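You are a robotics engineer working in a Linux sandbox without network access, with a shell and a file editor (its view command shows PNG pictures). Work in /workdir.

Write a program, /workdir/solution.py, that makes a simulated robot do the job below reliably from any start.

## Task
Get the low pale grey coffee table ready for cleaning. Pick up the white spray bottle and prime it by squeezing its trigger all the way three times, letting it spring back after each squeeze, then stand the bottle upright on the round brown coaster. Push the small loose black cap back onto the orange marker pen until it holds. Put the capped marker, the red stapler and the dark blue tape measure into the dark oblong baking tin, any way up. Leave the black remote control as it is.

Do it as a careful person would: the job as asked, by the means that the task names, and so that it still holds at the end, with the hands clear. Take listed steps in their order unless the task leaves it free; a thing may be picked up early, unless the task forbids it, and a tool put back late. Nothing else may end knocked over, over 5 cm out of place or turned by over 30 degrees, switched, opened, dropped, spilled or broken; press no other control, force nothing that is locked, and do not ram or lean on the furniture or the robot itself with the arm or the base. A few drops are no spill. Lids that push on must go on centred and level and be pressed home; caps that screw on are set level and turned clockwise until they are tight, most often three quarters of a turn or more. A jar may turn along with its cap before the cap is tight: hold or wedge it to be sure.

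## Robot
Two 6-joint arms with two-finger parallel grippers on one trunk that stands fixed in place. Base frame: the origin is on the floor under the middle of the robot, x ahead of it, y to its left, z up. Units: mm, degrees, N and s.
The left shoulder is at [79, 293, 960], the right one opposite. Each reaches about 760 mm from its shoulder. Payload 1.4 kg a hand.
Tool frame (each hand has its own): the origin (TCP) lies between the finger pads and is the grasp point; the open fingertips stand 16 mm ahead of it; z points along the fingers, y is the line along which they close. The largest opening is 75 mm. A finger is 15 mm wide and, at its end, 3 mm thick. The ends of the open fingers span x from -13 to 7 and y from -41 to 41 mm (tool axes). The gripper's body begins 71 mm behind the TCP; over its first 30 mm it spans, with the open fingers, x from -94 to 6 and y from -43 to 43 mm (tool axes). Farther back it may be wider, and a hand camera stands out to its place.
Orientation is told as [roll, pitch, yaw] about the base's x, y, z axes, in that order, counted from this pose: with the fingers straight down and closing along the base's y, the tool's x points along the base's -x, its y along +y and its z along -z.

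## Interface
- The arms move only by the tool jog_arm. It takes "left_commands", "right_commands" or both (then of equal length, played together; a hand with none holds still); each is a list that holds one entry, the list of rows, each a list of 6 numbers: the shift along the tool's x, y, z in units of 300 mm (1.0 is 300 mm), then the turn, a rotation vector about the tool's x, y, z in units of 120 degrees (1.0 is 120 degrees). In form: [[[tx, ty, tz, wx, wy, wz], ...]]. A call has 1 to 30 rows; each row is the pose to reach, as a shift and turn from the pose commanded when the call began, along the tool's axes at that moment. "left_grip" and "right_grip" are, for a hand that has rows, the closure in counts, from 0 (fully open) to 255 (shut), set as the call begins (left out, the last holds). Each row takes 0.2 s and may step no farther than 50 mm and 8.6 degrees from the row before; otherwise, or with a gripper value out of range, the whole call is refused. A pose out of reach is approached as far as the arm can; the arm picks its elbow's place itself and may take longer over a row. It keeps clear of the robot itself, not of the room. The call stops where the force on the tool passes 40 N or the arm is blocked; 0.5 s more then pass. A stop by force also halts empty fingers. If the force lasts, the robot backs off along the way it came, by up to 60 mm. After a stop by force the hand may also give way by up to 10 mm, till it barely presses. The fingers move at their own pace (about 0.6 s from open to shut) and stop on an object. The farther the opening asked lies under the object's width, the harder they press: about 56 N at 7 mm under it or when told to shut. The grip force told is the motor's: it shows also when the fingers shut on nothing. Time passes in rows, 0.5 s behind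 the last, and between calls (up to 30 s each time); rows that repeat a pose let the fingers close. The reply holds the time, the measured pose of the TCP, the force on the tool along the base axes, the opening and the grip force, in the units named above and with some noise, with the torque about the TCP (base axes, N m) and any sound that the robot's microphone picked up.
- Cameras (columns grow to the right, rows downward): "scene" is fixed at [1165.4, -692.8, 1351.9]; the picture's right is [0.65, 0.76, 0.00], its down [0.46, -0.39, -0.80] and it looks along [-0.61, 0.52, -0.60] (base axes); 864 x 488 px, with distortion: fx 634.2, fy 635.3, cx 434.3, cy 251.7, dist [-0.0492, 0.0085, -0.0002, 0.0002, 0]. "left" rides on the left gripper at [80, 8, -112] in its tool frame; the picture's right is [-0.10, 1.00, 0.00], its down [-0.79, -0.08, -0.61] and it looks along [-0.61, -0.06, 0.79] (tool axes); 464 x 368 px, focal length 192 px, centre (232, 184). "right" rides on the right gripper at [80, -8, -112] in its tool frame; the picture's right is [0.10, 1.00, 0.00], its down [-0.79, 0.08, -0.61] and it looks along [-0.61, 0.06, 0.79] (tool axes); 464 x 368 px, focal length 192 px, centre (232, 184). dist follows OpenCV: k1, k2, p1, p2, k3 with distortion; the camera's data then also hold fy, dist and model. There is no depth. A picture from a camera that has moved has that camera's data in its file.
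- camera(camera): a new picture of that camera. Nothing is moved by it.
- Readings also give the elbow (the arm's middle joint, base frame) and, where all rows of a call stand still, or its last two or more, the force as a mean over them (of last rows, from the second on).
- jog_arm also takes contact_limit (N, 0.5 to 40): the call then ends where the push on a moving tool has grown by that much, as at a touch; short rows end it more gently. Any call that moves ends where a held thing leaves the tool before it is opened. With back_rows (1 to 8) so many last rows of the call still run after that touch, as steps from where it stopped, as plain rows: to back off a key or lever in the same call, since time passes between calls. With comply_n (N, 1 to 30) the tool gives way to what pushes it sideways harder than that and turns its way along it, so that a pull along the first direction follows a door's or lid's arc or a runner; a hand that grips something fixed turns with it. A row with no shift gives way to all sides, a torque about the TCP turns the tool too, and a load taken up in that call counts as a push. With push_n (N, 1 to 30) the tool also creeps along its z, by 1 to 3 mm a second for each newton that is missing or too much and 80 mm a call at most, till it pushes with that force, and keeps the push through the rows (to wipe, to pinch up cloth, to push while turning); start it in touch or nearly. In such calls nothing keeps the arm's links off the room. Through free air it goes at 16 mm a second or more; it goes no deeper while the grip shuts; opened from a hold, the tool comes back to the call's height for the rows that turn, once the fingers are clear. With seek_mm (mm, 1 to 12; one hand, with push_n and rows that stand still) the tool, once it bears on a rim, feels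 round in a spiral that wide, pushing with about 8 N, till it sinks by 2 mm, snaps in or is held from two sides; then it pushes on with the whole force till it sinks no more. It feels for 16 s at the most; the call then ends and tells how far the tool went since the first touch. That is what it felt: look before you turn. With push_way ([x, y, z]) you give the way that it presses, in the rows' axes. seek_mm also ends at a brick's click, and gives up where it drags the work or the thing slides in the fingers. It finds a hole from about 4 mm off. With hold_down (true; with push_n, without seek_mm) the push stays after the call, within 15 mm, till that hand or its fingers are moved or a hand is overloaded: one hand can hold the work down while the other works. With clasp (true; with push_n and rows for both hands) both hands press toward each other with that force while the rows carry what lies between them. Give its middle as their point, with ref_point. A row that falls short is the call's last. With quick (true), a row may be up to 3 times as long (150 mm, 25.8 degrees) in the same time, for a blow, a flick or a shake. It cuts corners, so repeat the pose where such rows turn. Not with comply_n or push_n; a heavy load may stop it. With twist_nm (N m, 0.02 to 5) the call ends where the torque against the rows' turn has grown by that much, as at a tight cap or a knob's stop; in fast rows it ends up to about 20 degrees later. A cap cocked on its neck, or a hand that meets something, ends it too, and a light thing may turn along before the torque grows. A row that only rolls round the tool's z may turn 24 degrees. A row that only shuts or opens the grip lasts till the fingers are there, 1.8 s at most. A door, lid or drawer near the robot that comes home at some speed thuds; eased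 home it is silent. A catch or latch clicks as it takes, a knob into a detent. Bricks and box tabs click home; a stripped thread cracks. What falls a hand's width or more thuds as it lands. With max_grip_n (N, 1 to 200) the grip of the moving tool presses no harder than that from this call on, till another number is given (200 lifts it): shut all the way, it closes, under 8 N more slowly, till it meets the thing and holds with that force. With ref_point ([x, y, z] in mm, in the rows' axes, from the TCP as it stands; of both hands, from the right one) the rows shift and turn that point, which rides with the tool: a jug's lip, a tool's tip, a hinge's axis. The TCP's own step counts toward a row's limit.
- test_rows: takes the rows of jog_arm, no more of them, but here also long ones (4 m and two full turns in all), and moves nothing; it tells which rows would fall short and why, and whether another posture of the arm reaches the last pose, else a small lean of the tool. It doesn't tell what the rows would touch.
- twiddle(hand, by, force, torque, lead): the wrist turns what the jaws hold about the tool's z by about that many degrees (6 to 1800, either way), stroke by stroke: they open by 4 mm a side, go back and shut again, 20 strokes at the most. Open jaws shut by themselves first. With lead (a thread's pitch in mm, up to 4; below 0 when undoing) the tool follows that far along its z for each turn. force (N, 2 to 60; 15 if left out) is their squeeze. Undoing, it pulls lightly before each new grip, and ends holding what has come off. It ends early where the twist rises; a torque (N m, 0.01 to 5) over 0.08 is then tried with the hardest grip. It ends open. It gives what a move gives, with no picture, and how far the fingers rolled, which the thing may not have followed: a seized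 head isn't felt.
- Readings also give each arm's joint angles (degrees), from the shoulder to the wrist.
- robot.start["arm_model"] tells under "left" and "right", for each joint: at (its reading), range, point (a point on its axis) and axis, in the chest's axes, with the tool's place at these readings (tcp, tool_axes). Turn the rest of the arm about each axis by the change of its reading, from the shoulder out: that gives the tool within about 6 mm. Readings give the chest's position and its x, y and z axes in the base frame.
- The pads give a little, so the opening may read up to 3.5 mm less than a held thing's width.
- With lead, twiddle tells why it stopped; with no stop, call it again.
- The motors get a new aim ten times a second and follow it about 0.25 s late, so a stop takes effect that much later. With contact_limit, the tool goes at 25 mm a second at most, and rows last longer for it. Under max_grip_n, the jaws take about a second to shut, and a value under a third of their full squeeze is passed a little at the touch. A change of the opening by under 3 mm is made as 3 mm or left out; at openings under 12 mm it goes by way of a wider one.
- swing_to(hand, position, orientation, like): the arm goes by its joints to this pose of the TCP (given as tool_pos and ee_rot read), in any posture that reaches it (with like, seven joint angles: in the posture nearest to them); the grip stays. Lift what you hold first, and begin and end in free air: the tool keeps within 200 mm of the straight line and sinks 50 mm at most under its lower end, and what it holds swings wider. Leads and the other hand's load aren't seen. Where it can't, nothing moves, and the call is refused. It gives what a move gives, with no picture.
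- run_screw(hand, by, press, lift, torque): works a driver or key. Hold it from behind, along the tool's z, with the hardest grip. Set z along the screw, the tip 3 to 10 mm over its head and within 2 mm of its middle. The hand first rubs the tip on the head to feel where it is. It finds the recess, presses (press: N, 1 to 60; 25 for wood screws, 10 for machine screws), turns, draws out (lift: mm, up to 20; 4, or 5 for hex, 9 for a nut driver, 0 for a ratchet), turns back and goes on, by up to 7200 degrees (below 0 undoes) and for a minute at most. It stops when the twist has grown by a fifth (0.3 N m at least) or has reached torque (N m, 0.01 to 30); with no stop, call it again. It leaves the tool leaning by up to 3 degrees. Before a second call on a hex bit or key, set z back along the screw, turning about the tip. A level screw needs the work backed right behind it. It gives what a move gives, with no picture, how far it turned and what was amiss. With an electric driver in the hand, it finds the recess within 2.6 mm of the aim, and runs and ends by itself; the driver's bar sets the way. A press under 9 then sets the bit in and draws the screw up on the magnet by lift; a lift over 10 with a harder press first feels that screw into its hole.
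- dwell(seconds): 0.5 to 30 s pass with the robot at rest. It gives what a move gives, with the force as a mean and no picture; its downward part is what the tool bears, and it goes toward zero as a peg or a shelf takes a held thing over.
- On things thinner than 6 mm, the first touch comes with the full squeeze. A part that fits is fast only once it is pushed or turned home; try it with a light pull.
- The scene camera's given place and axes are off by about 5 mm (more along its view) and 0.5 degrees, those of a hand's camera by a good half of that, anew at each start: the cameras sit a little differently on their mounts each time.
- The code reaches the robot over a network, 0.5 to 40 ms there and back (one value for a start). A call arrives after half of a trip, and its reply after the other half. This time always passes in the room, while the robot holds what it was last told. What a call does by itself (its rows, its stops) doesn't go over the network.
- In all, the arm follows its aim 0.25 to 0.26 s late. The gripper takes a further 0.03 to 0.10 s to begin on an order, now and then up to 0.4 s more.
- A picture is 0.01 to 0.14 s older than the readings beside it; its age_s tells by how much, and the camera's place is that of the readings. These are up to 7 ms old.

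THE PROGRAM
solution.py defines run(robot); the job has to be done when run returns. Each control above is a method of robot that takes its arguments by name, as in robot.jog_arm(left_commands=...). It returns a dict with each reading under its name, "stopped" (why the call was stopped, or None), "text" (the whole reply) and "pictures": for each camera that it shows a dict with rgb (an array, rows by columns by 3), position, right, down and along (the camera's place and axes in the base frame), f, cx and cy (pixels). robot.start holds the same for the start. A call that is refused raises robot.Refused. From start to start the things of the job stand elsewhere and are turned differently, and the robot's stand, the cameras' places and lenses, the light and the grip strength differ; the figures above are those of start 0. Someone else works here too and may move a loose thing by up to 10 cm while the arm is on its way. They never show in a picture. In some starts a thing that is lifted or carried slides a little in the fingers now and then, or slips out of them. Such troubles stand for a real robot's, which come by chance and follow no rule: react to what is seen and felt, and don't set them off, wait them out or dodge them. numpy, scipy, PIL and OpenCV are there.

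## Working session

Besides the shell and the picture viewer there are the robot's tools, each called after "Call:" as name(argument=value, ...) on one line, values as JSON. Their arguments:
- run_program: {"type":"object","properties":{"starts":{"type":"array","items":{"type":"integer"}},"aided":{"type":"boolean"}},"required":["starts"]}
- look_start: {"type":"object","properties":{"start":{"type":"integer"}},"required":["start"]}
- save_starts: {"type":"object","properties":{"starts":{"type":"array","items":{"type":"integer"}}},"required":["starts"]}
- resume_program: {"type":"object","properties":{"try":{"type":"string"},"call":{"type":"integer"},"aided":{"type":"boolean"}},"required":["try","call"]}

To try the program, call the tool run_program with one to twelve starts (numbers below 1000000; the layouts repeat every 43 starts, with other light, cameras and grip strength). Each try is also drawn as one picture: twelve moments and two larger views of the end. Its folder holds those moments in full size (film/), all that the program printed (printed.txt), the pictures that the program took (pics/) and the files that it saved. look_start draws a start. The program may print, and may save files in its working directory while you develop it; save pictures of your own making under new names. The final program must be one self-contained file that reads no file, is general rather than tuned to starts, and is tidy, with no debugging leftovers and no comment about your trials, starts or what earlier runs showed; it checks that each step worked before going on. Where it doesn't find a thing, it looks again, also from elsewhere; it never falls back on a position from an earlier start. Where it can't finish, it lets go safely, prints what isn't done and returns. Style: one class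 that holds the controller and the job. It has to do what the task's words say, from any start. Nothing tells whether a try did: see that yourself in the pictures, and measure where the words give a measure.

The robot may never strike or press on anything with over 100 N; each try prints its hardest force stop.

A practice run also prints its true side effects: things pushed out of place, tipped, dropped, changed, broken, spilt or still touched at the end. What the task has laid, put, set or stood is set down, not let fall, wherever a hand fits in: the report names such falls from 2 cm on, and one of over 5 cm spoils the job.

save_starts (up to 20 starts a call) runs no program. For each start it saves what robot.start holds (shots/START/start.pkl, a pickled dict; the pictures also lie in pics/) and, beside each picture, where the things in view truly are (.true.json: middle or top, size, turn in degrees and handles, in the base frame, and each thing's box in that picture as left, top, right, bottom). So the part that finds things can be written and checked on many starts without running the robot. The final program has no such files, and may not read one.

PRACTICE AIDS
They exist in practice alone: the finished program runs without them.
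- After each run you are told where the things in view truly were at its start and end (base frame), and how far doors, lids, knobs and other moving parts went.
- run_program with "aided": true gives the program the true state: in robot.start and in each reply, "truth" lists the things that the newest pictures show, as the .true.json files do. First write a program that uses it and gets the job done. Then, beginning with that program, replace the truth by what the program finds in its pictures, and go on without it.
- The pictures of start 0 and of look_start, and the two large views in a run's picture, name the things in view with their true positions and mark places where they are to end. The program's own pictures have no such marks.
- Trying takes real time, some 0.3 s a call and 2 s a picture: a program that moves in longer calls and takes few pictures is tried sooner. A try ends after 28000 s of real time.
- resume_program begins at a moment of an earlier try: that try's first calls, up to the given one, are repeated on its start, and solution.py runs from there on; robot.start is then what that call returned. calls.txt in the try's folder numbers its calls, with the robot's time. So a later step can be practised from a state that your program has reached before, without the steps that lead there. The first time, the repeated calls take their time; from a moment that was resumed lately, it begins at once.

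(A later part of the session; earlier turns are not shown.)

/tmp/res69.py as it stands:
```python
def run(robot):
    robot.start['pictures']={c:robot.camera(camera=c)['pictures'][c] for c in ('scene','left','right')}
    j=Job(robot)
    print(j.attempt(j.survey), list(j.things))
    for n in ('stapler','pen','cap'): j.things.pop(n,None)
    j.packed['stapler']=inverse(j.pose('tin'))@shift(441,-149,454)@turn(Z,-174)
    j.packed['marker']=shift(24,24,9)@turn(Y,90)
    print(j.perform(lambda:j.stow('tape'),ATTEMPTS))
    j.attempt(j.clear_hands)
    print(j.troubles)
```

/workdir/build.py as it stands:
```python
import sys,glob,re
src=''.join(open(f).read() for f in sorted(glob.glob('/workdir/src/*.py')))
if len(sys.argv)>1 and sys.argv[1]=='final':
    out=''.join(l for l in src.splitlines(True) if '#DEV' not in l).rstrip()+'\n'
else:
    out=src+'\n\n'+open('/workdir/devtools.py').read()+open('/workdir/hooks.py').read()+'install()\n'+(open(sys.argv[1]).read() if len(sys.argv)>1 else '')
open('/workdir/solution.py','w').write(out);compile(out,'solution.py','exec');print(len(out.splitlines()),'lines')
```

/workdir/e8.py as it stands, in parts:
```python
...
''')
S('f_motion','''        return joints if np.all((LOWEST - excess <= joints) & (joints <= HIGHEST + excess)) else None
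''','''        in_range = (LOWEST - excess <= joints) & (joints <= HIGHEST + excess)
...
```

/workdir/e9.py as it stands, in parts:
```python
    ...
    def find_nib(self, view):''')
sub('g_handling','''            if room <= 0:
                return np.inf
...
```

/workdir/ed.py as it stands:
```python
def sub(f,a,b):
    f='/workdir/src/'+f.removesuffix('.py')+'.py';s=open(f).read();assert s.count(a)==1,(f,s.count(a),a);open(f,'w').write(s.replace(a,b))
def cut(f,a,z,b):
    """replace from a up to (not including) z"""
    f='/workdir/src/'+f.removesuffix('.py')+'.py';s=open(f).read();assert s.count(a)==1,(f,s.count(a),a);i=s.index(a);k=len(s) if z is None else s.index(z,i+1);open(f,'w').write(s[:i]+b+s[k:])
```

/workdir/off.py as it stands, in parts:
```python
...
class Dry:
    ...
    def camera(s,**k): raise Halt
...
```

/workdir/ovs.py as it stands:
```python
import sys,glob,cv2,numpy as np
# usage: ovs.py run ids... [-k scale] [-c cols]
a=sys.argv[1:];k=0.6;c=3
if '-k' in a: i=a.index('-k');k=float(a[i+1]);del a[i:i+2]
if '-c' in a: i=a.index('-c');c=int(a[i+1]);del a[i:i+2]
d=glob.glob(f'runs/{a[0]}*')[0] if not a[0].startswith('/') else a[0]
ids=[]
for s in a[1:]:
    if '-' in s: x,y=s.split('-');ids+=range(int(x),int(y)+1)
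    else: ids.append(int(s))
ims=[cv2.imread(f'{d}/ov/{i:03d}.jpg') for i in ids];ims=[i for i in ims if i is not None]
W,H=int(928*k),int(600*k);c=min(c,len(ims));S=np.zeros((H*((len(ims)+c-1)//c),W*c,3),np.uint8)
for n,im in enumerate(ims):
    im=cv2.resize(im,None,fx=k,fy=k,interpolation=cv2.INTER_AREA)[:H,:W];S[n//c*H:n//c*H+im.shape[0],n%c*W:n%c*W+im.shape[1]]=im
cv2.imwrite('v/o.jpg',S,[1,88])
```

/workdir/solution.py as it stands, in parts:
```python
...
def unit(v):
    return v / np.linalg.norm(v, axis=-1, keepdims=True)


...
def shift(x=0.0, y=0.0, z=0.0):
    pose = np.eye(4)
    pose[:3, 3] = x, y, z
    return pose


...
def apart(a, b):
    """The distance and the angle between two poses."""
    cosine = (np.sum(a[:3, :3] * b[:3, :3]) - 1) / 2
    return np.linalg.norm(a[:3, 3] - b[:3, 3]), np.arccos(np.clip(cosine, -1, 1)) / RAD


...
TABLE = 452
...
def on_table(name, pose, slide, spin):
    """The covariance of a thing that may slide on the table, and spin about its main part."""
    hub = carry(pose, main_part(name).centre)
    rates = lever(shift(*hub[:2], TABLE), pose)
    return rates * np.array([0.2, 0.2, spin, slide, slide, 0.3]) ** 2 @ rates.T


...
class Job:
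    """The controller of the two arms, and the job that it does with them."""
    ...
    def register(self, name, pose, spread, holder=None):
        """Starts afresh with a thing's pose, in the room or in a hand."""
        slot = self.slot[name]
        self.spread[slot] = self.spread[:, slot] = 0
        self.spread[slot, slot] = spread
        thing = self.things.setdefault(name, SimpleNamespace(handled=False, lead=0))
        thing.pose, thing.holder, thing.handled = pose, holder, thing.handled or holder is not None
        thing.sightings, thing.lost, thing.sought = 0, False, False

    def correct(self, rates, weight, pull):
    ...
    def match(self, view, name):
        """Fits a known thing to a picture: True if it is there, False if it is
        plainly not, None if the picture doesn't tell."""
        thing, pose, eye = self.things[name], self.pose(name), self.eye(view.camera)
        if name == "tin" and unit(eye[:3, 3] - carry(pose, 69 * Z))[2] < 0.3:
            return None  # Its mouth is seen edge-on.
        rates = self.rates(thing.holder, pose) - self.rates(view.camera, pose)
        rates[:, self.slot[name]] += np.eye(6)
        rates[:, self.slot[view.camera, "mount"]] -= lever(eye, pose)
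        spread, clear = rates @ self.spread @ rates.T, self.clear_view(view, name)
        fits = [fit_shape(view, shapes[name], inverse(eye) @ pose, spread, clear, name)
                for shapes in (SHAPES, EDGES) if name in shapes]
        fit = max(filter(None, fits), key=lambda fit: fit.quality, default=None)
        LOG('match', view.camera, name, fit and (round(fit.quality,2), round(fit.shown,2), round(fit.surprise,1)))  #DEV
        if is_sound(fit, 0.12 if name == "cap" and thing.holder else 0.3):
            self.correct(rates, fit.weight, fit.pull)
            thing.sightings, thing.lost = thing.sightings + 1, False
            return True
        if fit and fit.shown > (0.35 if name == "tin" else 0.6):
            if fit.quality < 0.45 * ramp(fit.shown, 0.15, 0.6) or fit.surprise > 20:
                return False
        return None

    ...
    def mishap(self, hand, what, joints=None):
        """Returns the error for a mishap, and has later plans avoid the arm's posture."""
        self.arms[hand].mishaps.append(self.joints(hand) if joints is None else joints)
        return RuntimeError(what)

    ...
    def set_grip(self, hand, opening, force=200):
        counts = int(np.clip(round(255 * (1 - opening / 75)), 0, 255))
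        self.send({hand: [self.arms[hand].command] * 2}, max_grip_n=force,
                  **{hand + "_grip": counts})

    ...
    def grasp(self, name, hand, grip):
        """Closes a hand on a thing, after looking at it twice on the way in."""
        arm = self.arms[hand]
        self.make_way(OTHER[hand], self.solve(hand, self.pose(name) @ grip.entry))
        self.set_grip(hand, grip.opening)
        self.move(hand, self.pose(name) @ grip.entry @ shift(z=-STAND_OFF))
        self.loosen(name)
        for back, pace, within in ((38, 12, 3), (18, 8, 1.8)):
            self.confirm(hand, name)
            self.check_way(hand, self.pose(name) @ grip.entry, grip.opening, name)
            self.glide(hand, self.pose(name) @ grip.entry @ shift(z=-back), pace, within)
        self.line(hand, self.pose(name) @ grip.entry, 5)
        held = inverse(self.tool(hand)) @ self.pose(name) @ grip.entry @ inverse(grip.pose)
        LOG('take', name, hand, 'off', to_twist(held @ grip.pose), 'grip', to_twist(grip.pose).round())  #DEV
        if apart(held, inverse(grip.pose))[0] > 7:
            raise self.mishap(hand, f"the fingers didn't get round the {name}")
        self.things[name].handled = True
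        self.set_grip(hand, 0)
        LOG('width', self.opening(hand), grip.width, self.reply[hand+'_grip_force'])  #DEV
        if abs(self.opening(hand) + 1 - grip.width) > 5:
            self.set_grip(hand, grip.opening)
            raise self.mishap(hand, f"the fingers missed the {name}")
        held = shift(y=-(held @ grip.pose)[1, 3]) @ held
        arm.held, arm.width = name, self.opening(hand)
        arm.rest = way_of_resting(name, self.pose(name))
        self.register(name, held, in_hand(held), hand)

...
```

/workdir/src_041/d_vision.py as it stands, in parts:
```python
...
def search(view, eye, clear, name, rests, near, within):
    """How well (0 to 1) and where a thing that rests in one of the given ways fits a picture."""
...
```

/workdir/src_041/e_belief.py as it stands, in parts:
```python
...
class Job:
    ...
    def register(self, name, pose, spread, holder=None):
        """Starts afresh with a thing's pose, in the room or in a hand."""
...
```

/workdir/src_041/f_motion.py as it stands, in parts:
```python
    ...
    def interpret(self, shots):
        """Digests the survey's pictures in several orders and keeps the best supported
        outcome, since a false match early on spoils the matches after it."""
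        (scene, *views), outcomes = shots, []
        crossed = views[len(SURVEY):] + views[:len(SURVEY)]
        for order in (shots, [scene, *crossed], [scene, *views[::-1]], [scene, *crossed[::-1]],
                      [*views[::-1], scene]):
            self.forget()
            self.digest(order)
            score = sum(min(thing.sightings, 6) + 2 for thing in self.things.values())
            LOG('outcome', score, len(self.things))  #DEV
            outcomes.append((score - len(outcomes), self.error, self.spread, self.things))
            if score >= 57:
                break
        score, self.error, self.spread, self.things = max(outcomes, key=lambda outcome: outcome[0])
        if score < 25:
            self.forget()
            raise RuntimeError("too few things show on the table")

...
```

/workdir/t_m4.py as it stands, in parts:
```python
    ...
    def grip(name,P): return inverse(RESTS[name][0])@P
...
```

Call:
resume_program(try="040_start69", call=397)

```text
start 69: the program crashed; ended at 760 s after 381 calls; force stops 0; side effects: tape measure was dropped, not set down; tape measure was let fall 12 cm into its place; picture: runs/042_start69/film.png
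truly, at the start (base frame, mm): spray bottle middle [668.0, -209.0, 587.0], turned 1.0 degrees; spray bottle trigger middle [631.0, -210.0, 677.0], turned to -0.0 degrees (shut 0.0, open 20.0); coaster middle [658.0, -325.0, 455.0], turned 164.0 degrees; marker pen middle [437.0, -338.0, 459.0], turned 107.0 degrees; loaf tin middle [409.0, -138.0, 487.0], turned 5.0 degrees; stapler middle [266.0, -496.0, 468.0], turned 175.0 degrees; tape measure middle [327.0, 41.0, 485.0], turned 115.0 degrees; marker cap middle [320.0, -287.0, 467.0], turned 0.0 degrees; stapler arm middle [265.0, -496.0, 493.0], turned to -0.0 degrees (shut 0.0, open 9.0); coffee table middle [505.0, -37.0, 225.0], turned 0.0 degrees
truly, at the end (base frame, mm): spray bottle middle [660.0, -321.0, 593.0], turned -2.0 degrees; spray bottle trigger middle [623.0, -320.0, 683.0], turned to -0.0 degrees (shut 0.0, open 20.0); coaster middle [658.0, -325.0, 455.0], turned 164.0 degrees; marker pen middle [443.0, -119.0, 463.0], turned -85.0 degrees; loaf tin middle [409.0, -141.0, 487.0], turned 6.0 degrees; stapler middle [441.0, -149.0, 472.0], turned -174.0 degrees; tape measure middle [395.0, -12.0, 468.0], turned 110.0 degrees
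truly, parts that move: spray bottle trigger turns from 0 (shut) to 20 (open) degrees: -0 at the start, -0 to -0 on the way, -0 at the end; stapler arm turns from 0 (shut) to 9 (open) degrees: -0 at the start, -0 to -0 on the way, -0 at the end
False []
Traceback (most recent call last):
  File "solution.py", line 2509, in run
    j.packed['stapler']=inverse(j.pose('tin'))@shift(441,-149,454)@turn(Z,-174)
                                ~~~~~~^^^^^^^
  File "solution.py", line 921, in pose
    return self.tool(self.things[name].holder) @ self.things[name].pose
                     ~~~~~~~~~~~^^^^^^
KeyError: 'tin'
```

```bash
cd /workdir; python - <<'E'
s=open('/tmp/res69.py').read().replace("    j=Job(robot)\n","    robot.start['pictures']={c:robot.camera(camera=c)['pictures'][c] for c in ('scene','left','right')}\n    j=Job(robot)\n")
open('/tmp/res69.py','w').write(s)
E
python build.py /tmp/res69.py; sed -i 's/if score < 25:/if score < 5:/' solution.py; tail -12 solution.py
```

```text
2514 lines
    Job.picture=picture
install()
def run(robot):
    robot.start['pictures']={c:robot.camera(camera=c)['pictures'][c] for c in ('scene','left','right')}
    j=Job(robot)
    print(j.attempt(j.survey), list(j.things))
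    for n in ('stapler','pen','cap'): j.things.pop(n,None)
    j.packed['stapler']=inverse(j.pose('tin'))@shift(441,-149,454)@turn(Z,-174)
    j.packed['marker']=shift(24,24,9)@turn(Y,90)
    print(j.perform(lambda:j.stow('tape'),ATTEMPTS))
    j.attempt(j.clear_hands)
    print(j.troubles)
```

Call:
resume_program(try="040_start69", call=397)

```text
start 69: the program ran to its end; ended at 796 s after 381 calls; force stops 0; side effects: tape measure was dropped, not set down; tape measure was let fall 12 cm into its place; picture: runs/043_start69/film.png
truly, at the start (base frame, mm): spray bottle middle [668.0, -209.0, 587.0], turned 1.0 degrees; spray bottle trigger middle [631.0, -210.0, 677.0], turned to -0.0 degrees (shut 0.0, open 20.0); coaster middle [658.0, -325.0, 455.0], turned 164.0 degrees; marker pen middle [437.0, -338.0, 459.0], turned 107.0 degrees; loaf tin middle [409.0, -138.0, 487.0], turned 5.0 degrees; stapler middle [266.0, -496.0, 468.0], turned 175.0 degrees; tape measure middle [327.0, 41.0, 485.0], turned 115.0 degrees; marker cap middle [320.0, -287.0, 467.0], turned 0.0 degrees; stapler arm middle [265.0, -496.0, 493.0], turned to -0.0 degrees (shut 0.0, open 9.0); coffee table middle [505.0, -37.0, 225.0], turned 0.0 degrees
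truly, at the end (base frame, mm): spray bottle middle [660.0, -321.0, 593.0], turned -2.0 degrees; spray bottle trigger middle [623.0, -320.0, 683.0], turned to -0.0 degrees (shut 0.0, open 20.0); coaster middle [658.0, -325.0, 455.0], turned 164.0 degrees; marker pen middle [443.0, -119.0, 463.0], turned -85.0 degrees; loaf tin middle [409.0, -141.0, 487.0], turned 6.0 degrees; stapler middle [441.0, -149.0, 472.0], turned -174.0 degrees; tape measure middle [395.0, -12.0, 468.0], turned 110.0 degrees
truly, parts that move: spray bottle trigger turns from 0 (shut) to 20 (open) degrees: -0 at the start, -0 to -0 on the way, -0 at the end; stapler arm turns from 0 (shut) to 9 (open) degrees: -0 at the start, -0 to -0 on the way, -0 at the end
True ['bottle', 'tin', 'remote']
False
["the tape can't be found", "the tape can't be found", "the tape can't be found", "the tape can't be found", "the tape can't be found", "the tape can't be found", "the tape can't be found", "the tape can't be found", "the tape can't be found", "the tape can't be found"]
```

```bash
cd /workdir; python - <<'E'
s=open('/tmp/res69.py').read().replace("    print(j.perform","    p=shift(400,-50,TABLE);j.register('tape',p,on_table('tape',p,60,60));j.things['tape'].handled=j.things['tape'].lost=True\n    print(j.perform")
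open('/tmp/res69.py','w').write(s)
E
python build.py /tmp/res69.py; sed -i 's/if score < 25:/if score < 5:/' solution.py; sed -n '/def study/,/def sight/p' src/e_belief.py
```

```text
2515 lines
    def study(self, view, within=180):
        """Updates every thing in a picture and returns the names of those seen.

        One that is plainly not at its place is sought within a distance of it.
        """
        verdicts = dict.fromkeys(self.things)
        for _ in range(2):
            for name in SHAPES:
                if name in verdicts and not verdicts[name]:
                    verdicts[name] = self.match(view, name)
            if not any(verdicts.values()):
                break
        for name, verdict in verdicts.items():
            if verdict is False and within and not self.things[name].holder:
                verdicts[name] = self.recover(view, name, within)
        if verdicts.get("pen") and view.camera != OTHER.get(self.things["pen"].holder):
            self.find_nib(view)
        return {name for name, verdict in verdicts.items() if verdict}
```

Call:
resume_program(try="040_start69", call=397)

```text
start 69: the program ran to its end; ended at 733 s after 225 calls; force stops 0; side effects: tape measure was dropped, not set down; tape measure was let fall 12 cm into its place; picture: runs/044_start69/film.png
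truly, at the start (base frame, mm): spray bottle middle [668.0, -209.0, 587.0], turned 1.0 degrees; spray bottle trigger middle [631.0, -210.0, 677.0], turned to -0.0 degrees (shut 0.0, open 20.0); coaster middle [658.0, -325.0, 455.0], turned 164.0 degrees; marker pen middle [437.0, -338.0, 459.0], turned 107.0 degrees; loaf tin middle [409.0, -138.0, 487.0], turned 5.0 degrees; stapler middle [266.0, -496.0, 468.0], turned 175.0 degrees; tape measure middle [327.0, 41.0, 485.0], turned 115.0 degrees; marker cap middle [320.0, -287.0, 467.0], turned 0.0 degrees; stapler arm middle [265.0, -496.0, 493.0], turned to -0.0 degrees (shut 0.0, open 9.0); coffee table middle [505.0, -37.0, 225.0], turned 0.0 degrees
truly, at the end (base frame, mm): spray bottle middle [660.0, -321.0, 593.0], turned -2.0 degrees; spray bottle trigger middle [623.0, -320.0, 683.0], turned to -0.0 degrees (shut 0.0, open 20.0); coaster middle [658.0, -325.0, 455.0], turned 164.0 degrees; marker pen middle [447.0, -119.0, 463.0], turned -73.0 degrees; loaf tin middle [419.0, -150.0, 487.0], turned 18.0 degrees; stapler middle [451.0, -150.0, 472.0], turned -161.0 degrees; tape measure middle [395.0, -12.0, 468.0], turned 110.0 degrees
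truly, parts that move: spray bottle trigger turns from 0 (shut) to 20 (open) degrees: -0 at the start, -0 to -0 on the way, -0 at the end; stapler arm turns from 0 (shut) to 9 (open) degrees: -0 at the start, -0 to -0 on the way, -0 at the end
True ['bottle', 'tin', 'remote']
False
['the fingers missed the tape', 'the hand has no room', 'the fingers missed the tape', 'the fingers missed the tape', 'the fingers missed the tape', 'the fingers missed the tape', 'the fingers missed the tape', 'the fingers missed the tape', 'the fingers missed the tape', 'the fingers missed the tape']
```

```bash
cd /workdir; awk '$1+0>485' runs/044_start69/log.txt | grep -E "seek|take|width|TROUBLE|ready|relay|PIC|match \w+ tape" | cut -c1-170 | head -50; sed -n '/def recover/,/def loosen/p' src/e_belief.py
```

```text
 486.2 seek right stapler 0 None
 486.2 seek right pen 0.05 (array([ 462., -663.,  459.]), -178)
 486.2 seek right coaster 0.52 (array([ 635., -316.,  452.]), 0)
 488.1 seek right stapler 0 None
 488.1 seek right pen 0.13 (array([ 533., -659.,  459.]), 3)
 488.1 seek right coaster 0.41 (array([ 635., -315.,  452.]), 1)
 489.9 seek right stapler 0.32 (array([431., 633., 452.]), 177)
 489.9 seek right pen 0.25 (array([699., 617., 459.]), 0)
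 489.9 seek right coaster 0.66 (array([721., 641., 452.]), 0)
 492.4 seek right stapler 0 None
 492.4 seek right pen 0 None
 492.4 seek right coaster 0.51 (array([ 97., -77., 452.]), 1)
 486.2 seek right stapler 0 None
 486.2 seek right pen 0.06 (array([ 473., -661.,  459.]), -179)
 486.2 seek right coaster 0.57 (array([ 638., -315.,  452.]), -2)
 488.1 seek right stapler 0 None
 488.1 seek right pen 0.14 (array([ 533., -657.,  459.]), 3)
 488.1 seek right coaster 0.43 (array([ 639., -317.,  452.]), 1)
 489.9 seek right stapler 0.32 (array([441., 639., 452.]), 179)
 489.9 seek right pen 0.27 (array([716., 626., 459.]), 1)
 489.9 seek right coaster 0.67 (array([732., 650., 452.]), 0)
 492.4 seek right stapler 0 None
 492.4 seek right pen 0 None
 492.4 seek right coaster 0.52 (array([ 638., -310.,  452.]), -1)
 486.2 PIC 6 right
 488.1 PIC 7 right
 489.9 PIC 8 right
 492.4 PIC 9 right
 486.2 seek right stapler 0 None
 486.2 seek right pen 0 None
 486.2 seek right coaster 0.23 (array([ 832., -389.,  452.]), 0)
 488.1 seek right stapler 0 None
 488.1 seek right pen 0.13 (array([ 550., -691.,  459.]), 1)
 488.1 seek right coaster 0.31 (array([ 670., -479.,  452.]), 0)
 489.9 seek right stapler 0.34 (array([416., 559., 452.]), 1)
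 489.9 seek right pen 0.27 (array([682., 559., 459.]), -177)
 489.9 seek right coaster 0.58 (array([728., 579., 452.]), 1)
 492.4 seek right stapler 0 None
 492.4 seek right pen 0 None
 492.4 seek right coaster 0.55 (array([108., -83., 452.]), 1)
 486.2 seek right stapler 0 None
 486.2 seek right pen 0.06 (array([ 490., -660.,  459.]), 2)
 486.2 seek right coaster 0.58 (array([ 640., -316.,  452.]), -1)
 488.1 seek right stapler 0 None
 488.1 seek right pen 0.14 (array([ 518., -654.,  459.]), 3)
 488.1 seek right coaster 0.38 (array([ 638., -316.,  452.]), 1)
 489.9 seek right stapler 0.32 (array([445., 638., 452.]), 179)
 489.9 seek right pen 0.27 (array([720., 625., 459.]), 1)
 489.9 seek right coaster 0.65 (array([736., 650., 452.]), 0)
 492.4 seek right stapler 0 None
    def recover(self, view, name, within):
        """Looks round the place of a thing that isn't there; returns whether it was found."""
        # The tin seldom shows whole, as a search needs it; a looser fit follows a nudge.
        if name == "tin" and not self.things[name].lost:
            self.loosen(name)
            if self.match(view, name):
                return True
        self.things[name].lost = True
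        return self.seek(view, name, within)

    def find_nib(self, view):
        """Turns the pen end for end if it has fitted the last pictures plainly better so."""
        _, eye, clear = self.sight(view, "pen")
        seen, flip = inverse(eye) @ self.pose("pen"), shift(z=-9) @ turn(X, 180)
        spread = np.diag([1.0, 1, 0, 1, 1, 6])
        fit, flipped = (fit_shape(view, SHAPES["pen"], pose, spread, clear, "pen")
                        for pose in (seen, seen @ flip))
        pen = self.things["pen"]
        if fit and flipped:
            pen.lead = min(pen.lead + fit.quality - flipped.quality, 0.35)
            LOG('nib', round(fit.quality - flipped.quality, 2), round(pen.lead, 2))  #DEV
        if pen.lead < -0.11:
            LOG('nib flipped')  #DEV
            pen.pose, pen.lead = pen.pose @ flip, -pen.lead
            self.loosen("pen")
            self.match(view, "pen")

    def study(self, view, within=180):
        """Updates every thing in a picture and returns the names of those seen.

        One that is plainly not at its place is sought within a distance of it.
        """
        verdicts = dict.fromkeys(self.things)
        for _ in range(2):
            for name in SHAPES:
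                if name in verdicts and not verdicts[name]:
                    verdicts[name] = self.match(view, name)
            if not any(verdicts.values()):
                break
        for name, verdict in verdicts.items():
            if verdict is False and within and not self.things[name].holder:
                verdicts[name] = self.recover(view, name, within)
        if verdicts.get("pen") and view.camera != OTHER.get(self.things["pen"].holder):
            self.find_nib(view)
        return {name for name, verdict in verdicts.items() if verdict}
```

```bash
cd /workdir; L=runs/044_start69/log.txt; n=$(grep -n "outcome" $L | tail -1 | cut -d: -f1); tail -n +$n $L | grep -E "seek|take|width|TROUBLE|ready|relay|PIC|match \w+ tape" | cut -c1-150 | head -48; sed -n '/def seek/,/def recover/p' src/e_belief.py; sed -n '/^def search/,/^def support/p' src/d_vision.py
```

```text
 528.0 match scene tape (0.69, 0.47, 7.3)
 528.0 PIC 46 scene
 528.0 ready tape 9.33
 534.5 match right tape (0.57, 0.3, 2.8)
 534.5 match right tape (0.1, 0.49, 0.7)
 534.5 PIC 47 right
 534.5 match scene tape (0.56, 0.46, 0.5)
 534.5 match scene tape (0.56, 0.46, 0.3)
 534.5 PIC 48 scene
 536.4 match right tape (0.03, 0.49, 0.2)
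 536.4 PIC 49 right
 536.4 match scene tape (0.68, 0.44, 1.1)
 536.4 match scene tape (0.68, 0.44, 1.1)
 536.4 PIC 50 scene
 539.9 take tape right off [-0.05 -0.06 -0.02 -1.17 -0.05 -0.24] grip [  0. 141.   0. -14.   0.  44.]
 541.0 width 9.2 31 49.9
 542.2 TROUBLE the fingers missed the tape [('<lambda>', 2513), ('stow', 2343), ('fetch', 1870), ('take', 1748), ('grasp', 1740)]
 545.5 match scene tape (0.61, 0.46, 0.0)
 545.5 match scene tape (0.63, 0.46, 0.0)
 545.5 PIC 51 scene
 545.5 ready tape 15.52
 548.7 match right tape (0.05, 0.61, 0.1)
 548.7 match right tape (0.01, 0.51, 0.2)
 548.7 PIC 52 right
 548.7 match scene tape (0.62, 0.44, 0.8)
 548.7 match scene tape (0.65, 0.44, 0.8)
 548.7 PIC 53 scene
 550.7 match right tape (0.0, 0.46, 0.4)
 550.7 PIC 54 right
 550.7 match scene tape (0.77, 0.42, 0.8)
 550.7 PIC 55 scene
 550.7 TROUBLE the hand has no room [('<lambda>', 2513), ('stow', 2343), ('fetch', 1870), ('take', 1748), ('grasp', 1728), ('check_way', 1696)]
 553.0 match scene tape (0.67, 0.44, 0.1)
 553.0 match scene tape (0.64, 0.44, 0.1)
 553.0 PIC 56 scene
 553.0 ready tape inf
 564.7 match right tape (0.07, 0.57, 0.4)
 564.7 PIC 57 right
 564.7 match scene tape (0.72, 0.42, 0.1)
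 564.7 PIC 58 scene
 566.7 match right tape (0.02, 0.54, 0.0)
 566.7 PIC 59 right
 566.7 match scene tape (0.53, 0.35, 0.1)
 566.7 match scene tape (0.53, 0.35, 0.1)
 566.7 PIC 60 scene
 570.1 take tape right off [ 0.28 -0.11  0.06  0.56 -0.79 -0.3 ] grip [  6. 156.  36.  -2.  -2.  62.]
 571.5 width 10.0 31 49.7
 572.8 TROUBLE the fingers missed the tape [('<lambda>', 2513), ('stow', 2343), ('fetch', 1870), ('ready', 1847), ('relay', 1829), ('take', 1748), ('g
    def seek(self, view, name, within):
        """Searches a picture for a thing on the table, round where it last was."""
        known = self.things.get(name)
        rests = RESTS[name] if known and known.handled else RESTS[name][:1]
        near, within = (self.pose(name)[:2, 3], within) if known else (0, np.inf)
        score, pose = search(*self.sight(view, name), name, rests, near, within)
        LOG('seek', view.camera, name, round(score,2), None if pose is None else (pose[:3,3].round(), round(heading(pose[:2,0]+pose[:2,2]))))  #DEV
        if known and score > 0.5:
            pose = min(pose @ turn(Z, range(0, 360, SYMMETRY.get(name, 360))),
                       key=lambda twin: apart(twin, known.pose)[1])
            known.lost = known.lost and np.max(apart(pose, known.pose)) > 12
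        if score < SURE_ENOUGH.get(name, 0.72):
            return False
        self.register(name, pose, on_table(name, pose, 12, 6))
        self.things[name].lead = 0
        self.match(view, name)
        return True

    def sight(self, view, name):
        return view, self.eye(view.camera), self.clear_view(view, name)

    def loosen(self, name):
        """Allows for a thing's having moved on the table, or slid in the fingers."""
        thing = self.things[name]
        if thing.holder:
            self.register(name, thing.pose, in_hand(thing.pose), thing.holder)
        else:
            pose = settled(name, thing.pose)
            self.register(name, pose, on_table(name, pose, 10, 5))

    def recover(self, view, name, within):
def search(view, eye, clear, name, rests, near, within):
    """How well (0 to 1) and where a thing that rests in one of the given ways fits a picture."""
    shape, back, guesses = SHAPES[name], inverse(eye), []
    for rest in rests:
        main = placed(rest, [main_part(name)])[0]
        stands_round = name in ("cap", "coaster") and abs(rest[2, 2]) > 0.9
        for place in blobs(view, eye, main, clear, near, within)[:16 if stands_round else 3]:
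            for yaw in range(0, 1 if stands_round else 360, 15):
                pose = shift(*place) @ turn(Z, yaw) @ shift(*-main.centre[:2]) @ rest
                rim = outline(view, shape, back @ pose, 40)
                if len(rim.points) >= 12:
                    rates = pixel_rates(view, rim, back @ pose)
                    radius = 2 + 0.3 * np.ptp(rim.pixels, axis=0).max() / (1 + (name == "bottle"))
                    moved, contrast = best_shift(view, rim, clear, radius, 5)
                    spread = on_table(name, pose, 100, 0.1)
                    twist = spread @ np.linalg.solve(np.eye(6) + rates.T @ rates @ spread,
                                                     rates.T @ rim.normals @ moved)
                    guesses.append((contrast, pose @ from_twist(twist)))
    found = [(0, None)]
    for _, pose in sorted(guesses, key=lambda guess: -guess[0])[:8]:
        spread = on_table(name, pose, 6, 8) + np.diag([1, 1, 1, 4, 4, 4])
        fit = fit_shape(view, shape, back @ pose, spread, clear, name)
        if fit and fit.shown > 0.5:
            score = likeness(view, name, back @ pose, fit, clear)
            pose = pose @ from_twist(fit.twist)
            if score and (name != "tape" or shows_blue(view, outline(view, shape, back @ pose))):
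                found.append((score, settled(name, pose)))
    return max(found, key=lambda entry: entry[0])
```

```bash
cd /workdir; python ovs.py 044_start69 46 47 49 52 57 59 -k 0.9 -c 3 | tail -1
```

```text
(no output)
```

View /workdir/v/o.jpg

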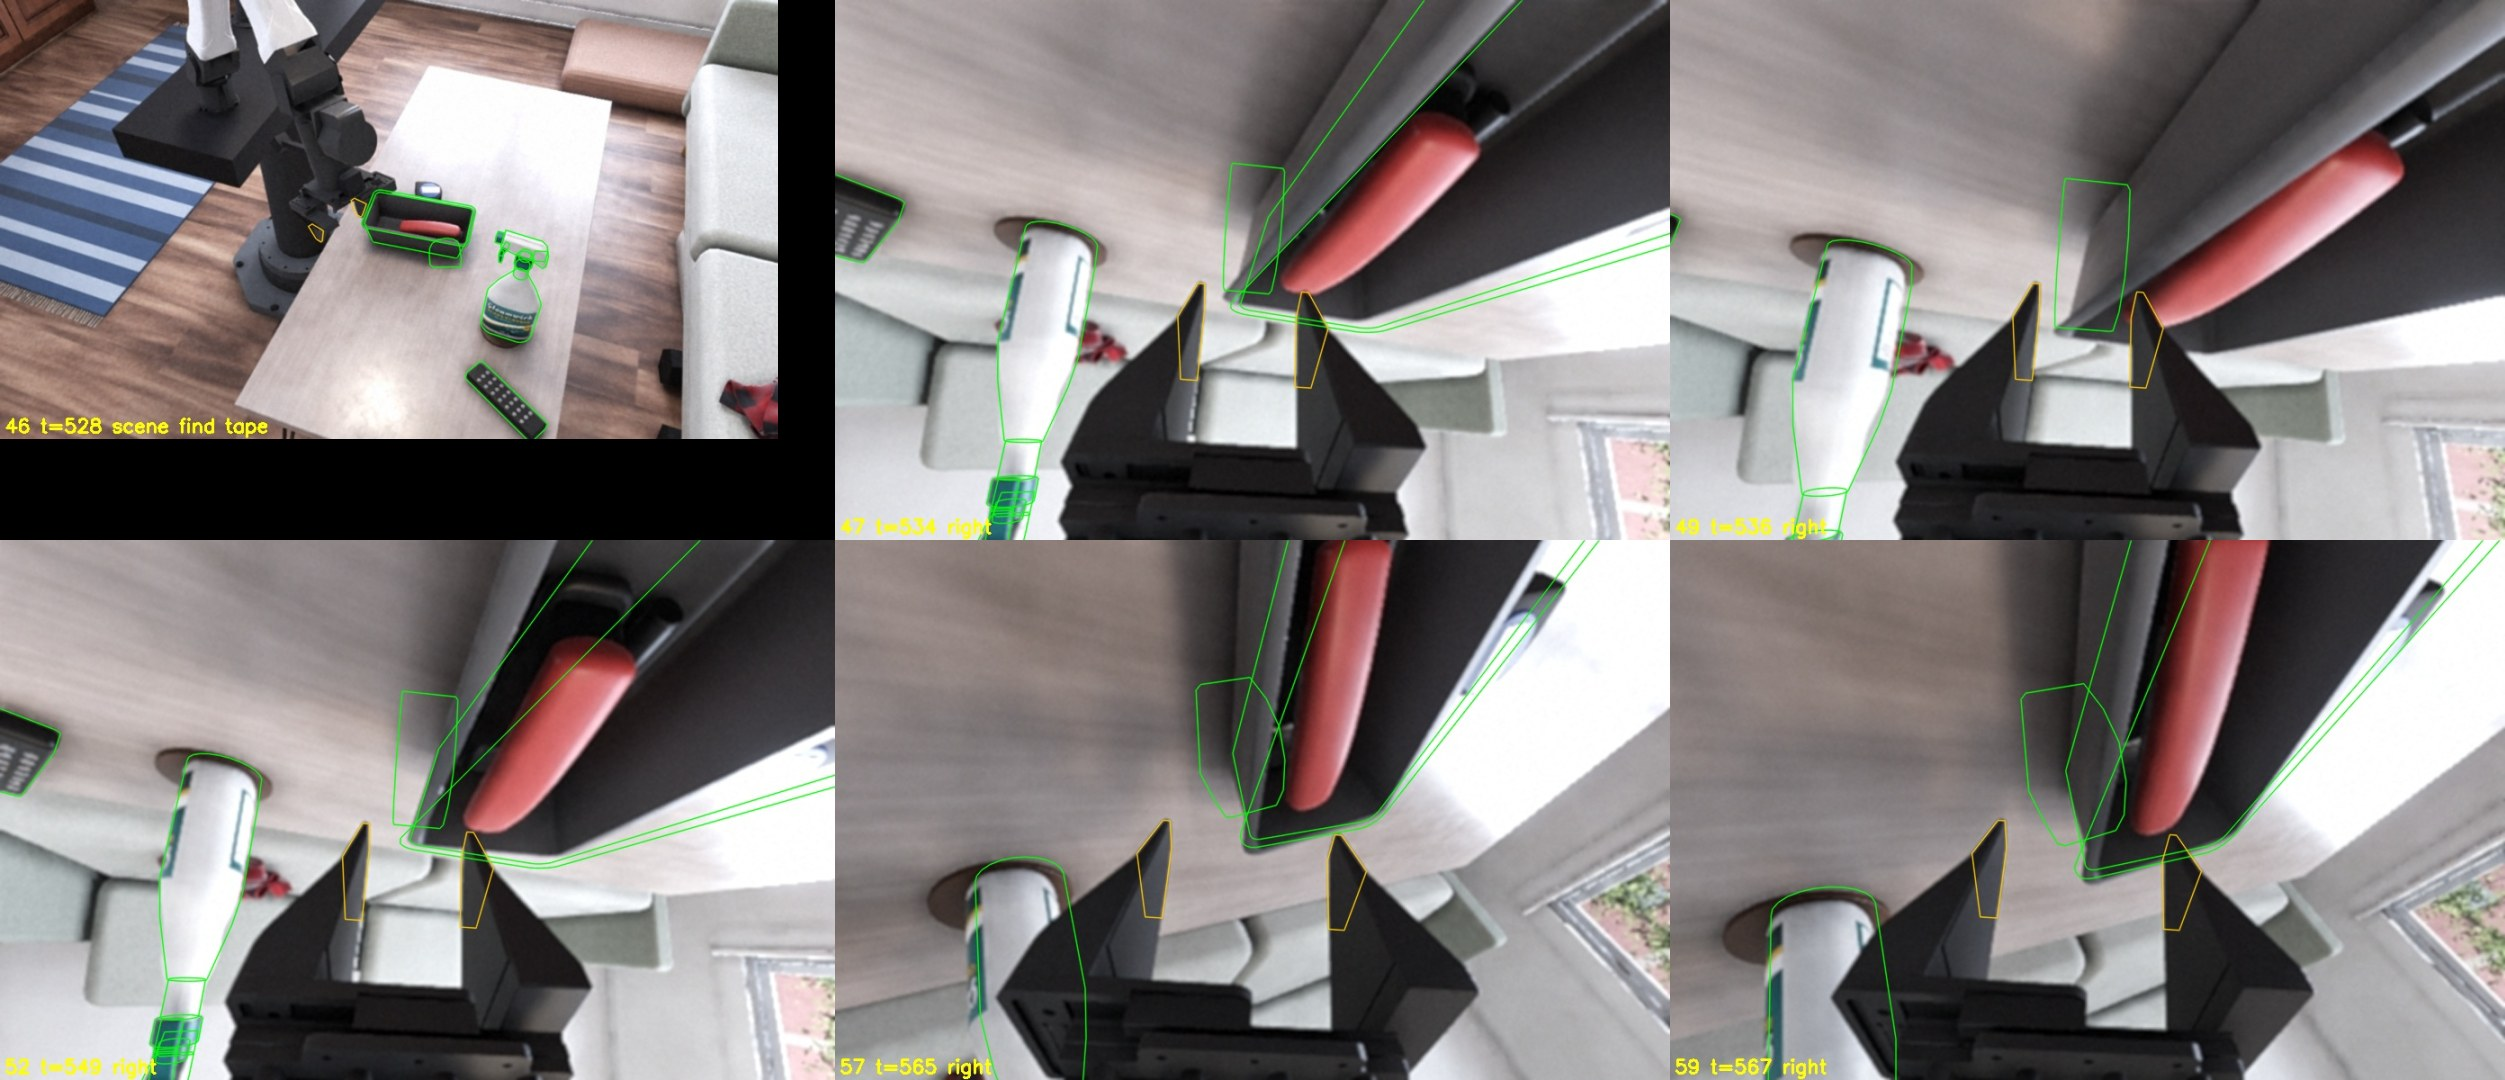

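```bash
cd /workdir; grep -n "def is_sound" -A6 src/d_vision.py; python - <<'E'
import glob,re
for f in sorted(glob.glob('runs/03[0-9]*/log.txt')):
    L=open(f).read().split('\n')
    for i,l in enumerate(L):
        m=re.search(r'TROUBLE the (?:(\w+) slipped|fingers missed the (\w+))',l)
        if not m: continue
        n=m[1] or m[2];o=[]
        for k in L[i+1:]:
            a=re.search(r'match (\w+) %s \((\S+), (\S+), (\S+)\)'%n,k);b=re.search(r'seek (\w+) %s (\S+)'%n,k)
            if a: o.append(f'm{a[1][0]}({a[2]},{a[3]},{a[4]})')
            if b: o.append(f'S{b[1][0]}{b[2]}')
            if re.search(r'ready|take |relay',k) or len(o)>3: break
        print(f.split('/')[1],n,'slip' if m[1] else 'MISS',*o)
E
```

```text
188:def is_sound(fit, least_shown=0.3):
189-    """Whether a fit can be trusted; the less of a thing shows, the better it has to be."""
190-    return bool(fit and fit.shown >= least_shown and fit.quality > 0.8 - 0.25 * fit.shown
191-                and fit.surprise < 20)
192-
193-
194-def clear_of(view, covers):
030_start0 stapler slip Ss0.93 ms(0.92,0.9,0.0)
030_start0 stapler slip Ss0 Sl0.82 ml(0.6,1.0,0.1) ml(0.54,0.74,0.8)
030_start17 stapler slip Ss0.85 ms(0.86,0.89,0.0) ms(0.86,0.91,0.0)
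031_start0 bottle slip Ss0.94 ms(0.99,1.0,0.1)
038_start46 bottle slip Ss0.76 ms(0.94,0.33,0.2)
038_start54 stapler slip Ss0.94 ms(0.85,1.0,0.0)
038_start60 stapler slip Ss0.91 ms(0.9,1.0,0.0)
039_start69 bottle slip Ss0.96 ms(0.96,1.0,0.1)
039_start69 bottle slip Ss0.96 ms(0.96,1.0,0.1)
```

```bash
cd /workdir; python - <<'E'
from ed import sub,cut
sub('e_belief','''        thing.sightings, thing.lost, thing.sought = 0, False, False
''','''        thing.sightings, thing.lost, thing.astray, thing.sought = 0, False, False, False

    def lose(self, name):
        """Notes that a thing has surely left its place, so that only a search can find it."""
        self.things[name].lost = self.things[name].astray = True
''')
sub('e_belief','''        if name == "tin" and unit(eye''','''        if thing.astray:
            return False
        if name == "tin" and unit(eye''')
sub('e_belief','''            known.lost = known.lost and np.max(apart(pose, known.pose)) > 12
''','''            if np.max(apart(pose, known.pose)) <= 12:
                known.lost = known.astray = False
''')
sub('f_motion','''                self.things[name].lost = True
''','''                self.lose(name)
''')
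sub('g_handling','''            self.set_grip(hand, grip.opening)
            raise self.mishap(hand, f"the fingers missed''','''            self.set_grip(hand, grip.opening)
            self.lose(name)
            raise self.mishap(hand, f"the fingers missed''')
s=open('/tmp/res69.py').read().replace("j.things['tape'].handled=j.things['tape'].lost=True","j.things['tape'].handled=True;j.lose('tape')")
open('/tmp/res69.py','w').write(s)
E
grep -n "\.lost" src/*; python build.py /tmp/res69.py; sed -i 's/if score < 25:/if score < 5:/' solution.py
```

```text
src/e_belief.py:145:        thing.sightings, thing.lost, thing.astray, thing.sought = 0, False, False, False
src/e_belief.py:149:        self.things[name].lost = self.things[name].astray = True
src/e_belief.py:206:            thing.sightings, thing.lost = thing.sightings + 1, False
src/e_belief.py:235:                known.lost = known.astray = False
src/e_belief.py:258:        if name == "tin" and not self.things[name].lost:
src/e_belief.py:262:        self.things[name].lost = True
src/f_motion.py:446:            if name not in self.things or self.things[name].lost:
src/g_handling.py:126:        before = {other: self.pose(other) for other, thing in self.things.items() if not thing.lost}
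src/g_handling.py:127:        if name not in self.look(camera) or any(self.things[other].lost for other in before):
src/g_handling.py:134:            if self.things[other].lost and matters:
src/g_handling.py:220:        if base and self.things[base].lost:
src/g_handling.py:224:        missing = base and self.things[base].lost and self.troubles.count(moved) < 4
src/k_job.py:27:            if thing.lost and not thing.sought:
2523 lines
```

Call:
resume_program(try="040_start69", call=397)

```text
start 69: the program ran to its end; ended at 731 s after 234 calls; force stops 0; side effects: tape measure was dropped, not set down; tape measure was let fall 11 cm into its place; picture: runs/045_start69/film.png
truly, at the start (base frame, mm): spray bottle middle [668.0, -209.0, 587.0], turned 1.0 degrees; spray bottle trigger middle [631.0, -210.0, 677.0], turned to -0.0 degrees (shut 0.0, open 20.0); coaster middle [658.0, -325.0, 455.0], turned 164.0 degrees; marker pen middle [437.0, -338.0, 459.0], turned 107.0 degrees; loaf tin middle [409.0, -138.0, 487.0], turned 5.0 degrees; stapler middle [266.0, -496.0, 468.0], turned 175.0 degrees; tape measure middle [327.0, 41.0, 485.0], turned 115.0 degrees; marker cap middle [320.0, -287.0, 467.0], turned 0.0 degrees; stapler arm middle [265.0, -496.0, 493.0], turned to -0.0 degrees (shut 0.0, open 9.0); coffee table middle [505.0, -37.0, 225.0], turned 0.0 degrees
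truly, at the end (base frame, mm): spray bottle middle [660.0, -321.0, 593.0], turned -2.0 degrees; spray bottle trigger middle [623.0, -320.0, 683.0], turned to -0.0 degrees (shut 0.0, open 20.0); coaster middle [658.0, -325.0, 455.0], turned 164.0 degrees; loaf tin middle [409.0, -141.0, 487.0], turned 6.0 degrees; stapler middle [441.0, -149.0, 472.0], turned -174.0 degrees; tape measure middle [396.0, 0.0, 468.0], turned 136.0 degrees
truly, parts that move: spray bottle trigger turns from 0 (shut) to 20 (open) degrees: -0 at the start, -0 to -0 on the way, -0 at the end; stapler arm turns from 0 (shut) to 9 (open) degrees: -0 at the start, -0 to -0 on the way, -0 at the end
True ['bottle', 'tin', 'remote']
False
['the tape slipped from the fingers', 'the tape was not where it had been', 'the tape was not where it had been', 'the tape was not where it had been', 'the tape was not where it had been', 'the tape was not where it had been', 'the tape was not where it had been', 'the tape was not where it had been', 'the tape was not where it had been', 'the tape was not where it had been']
```

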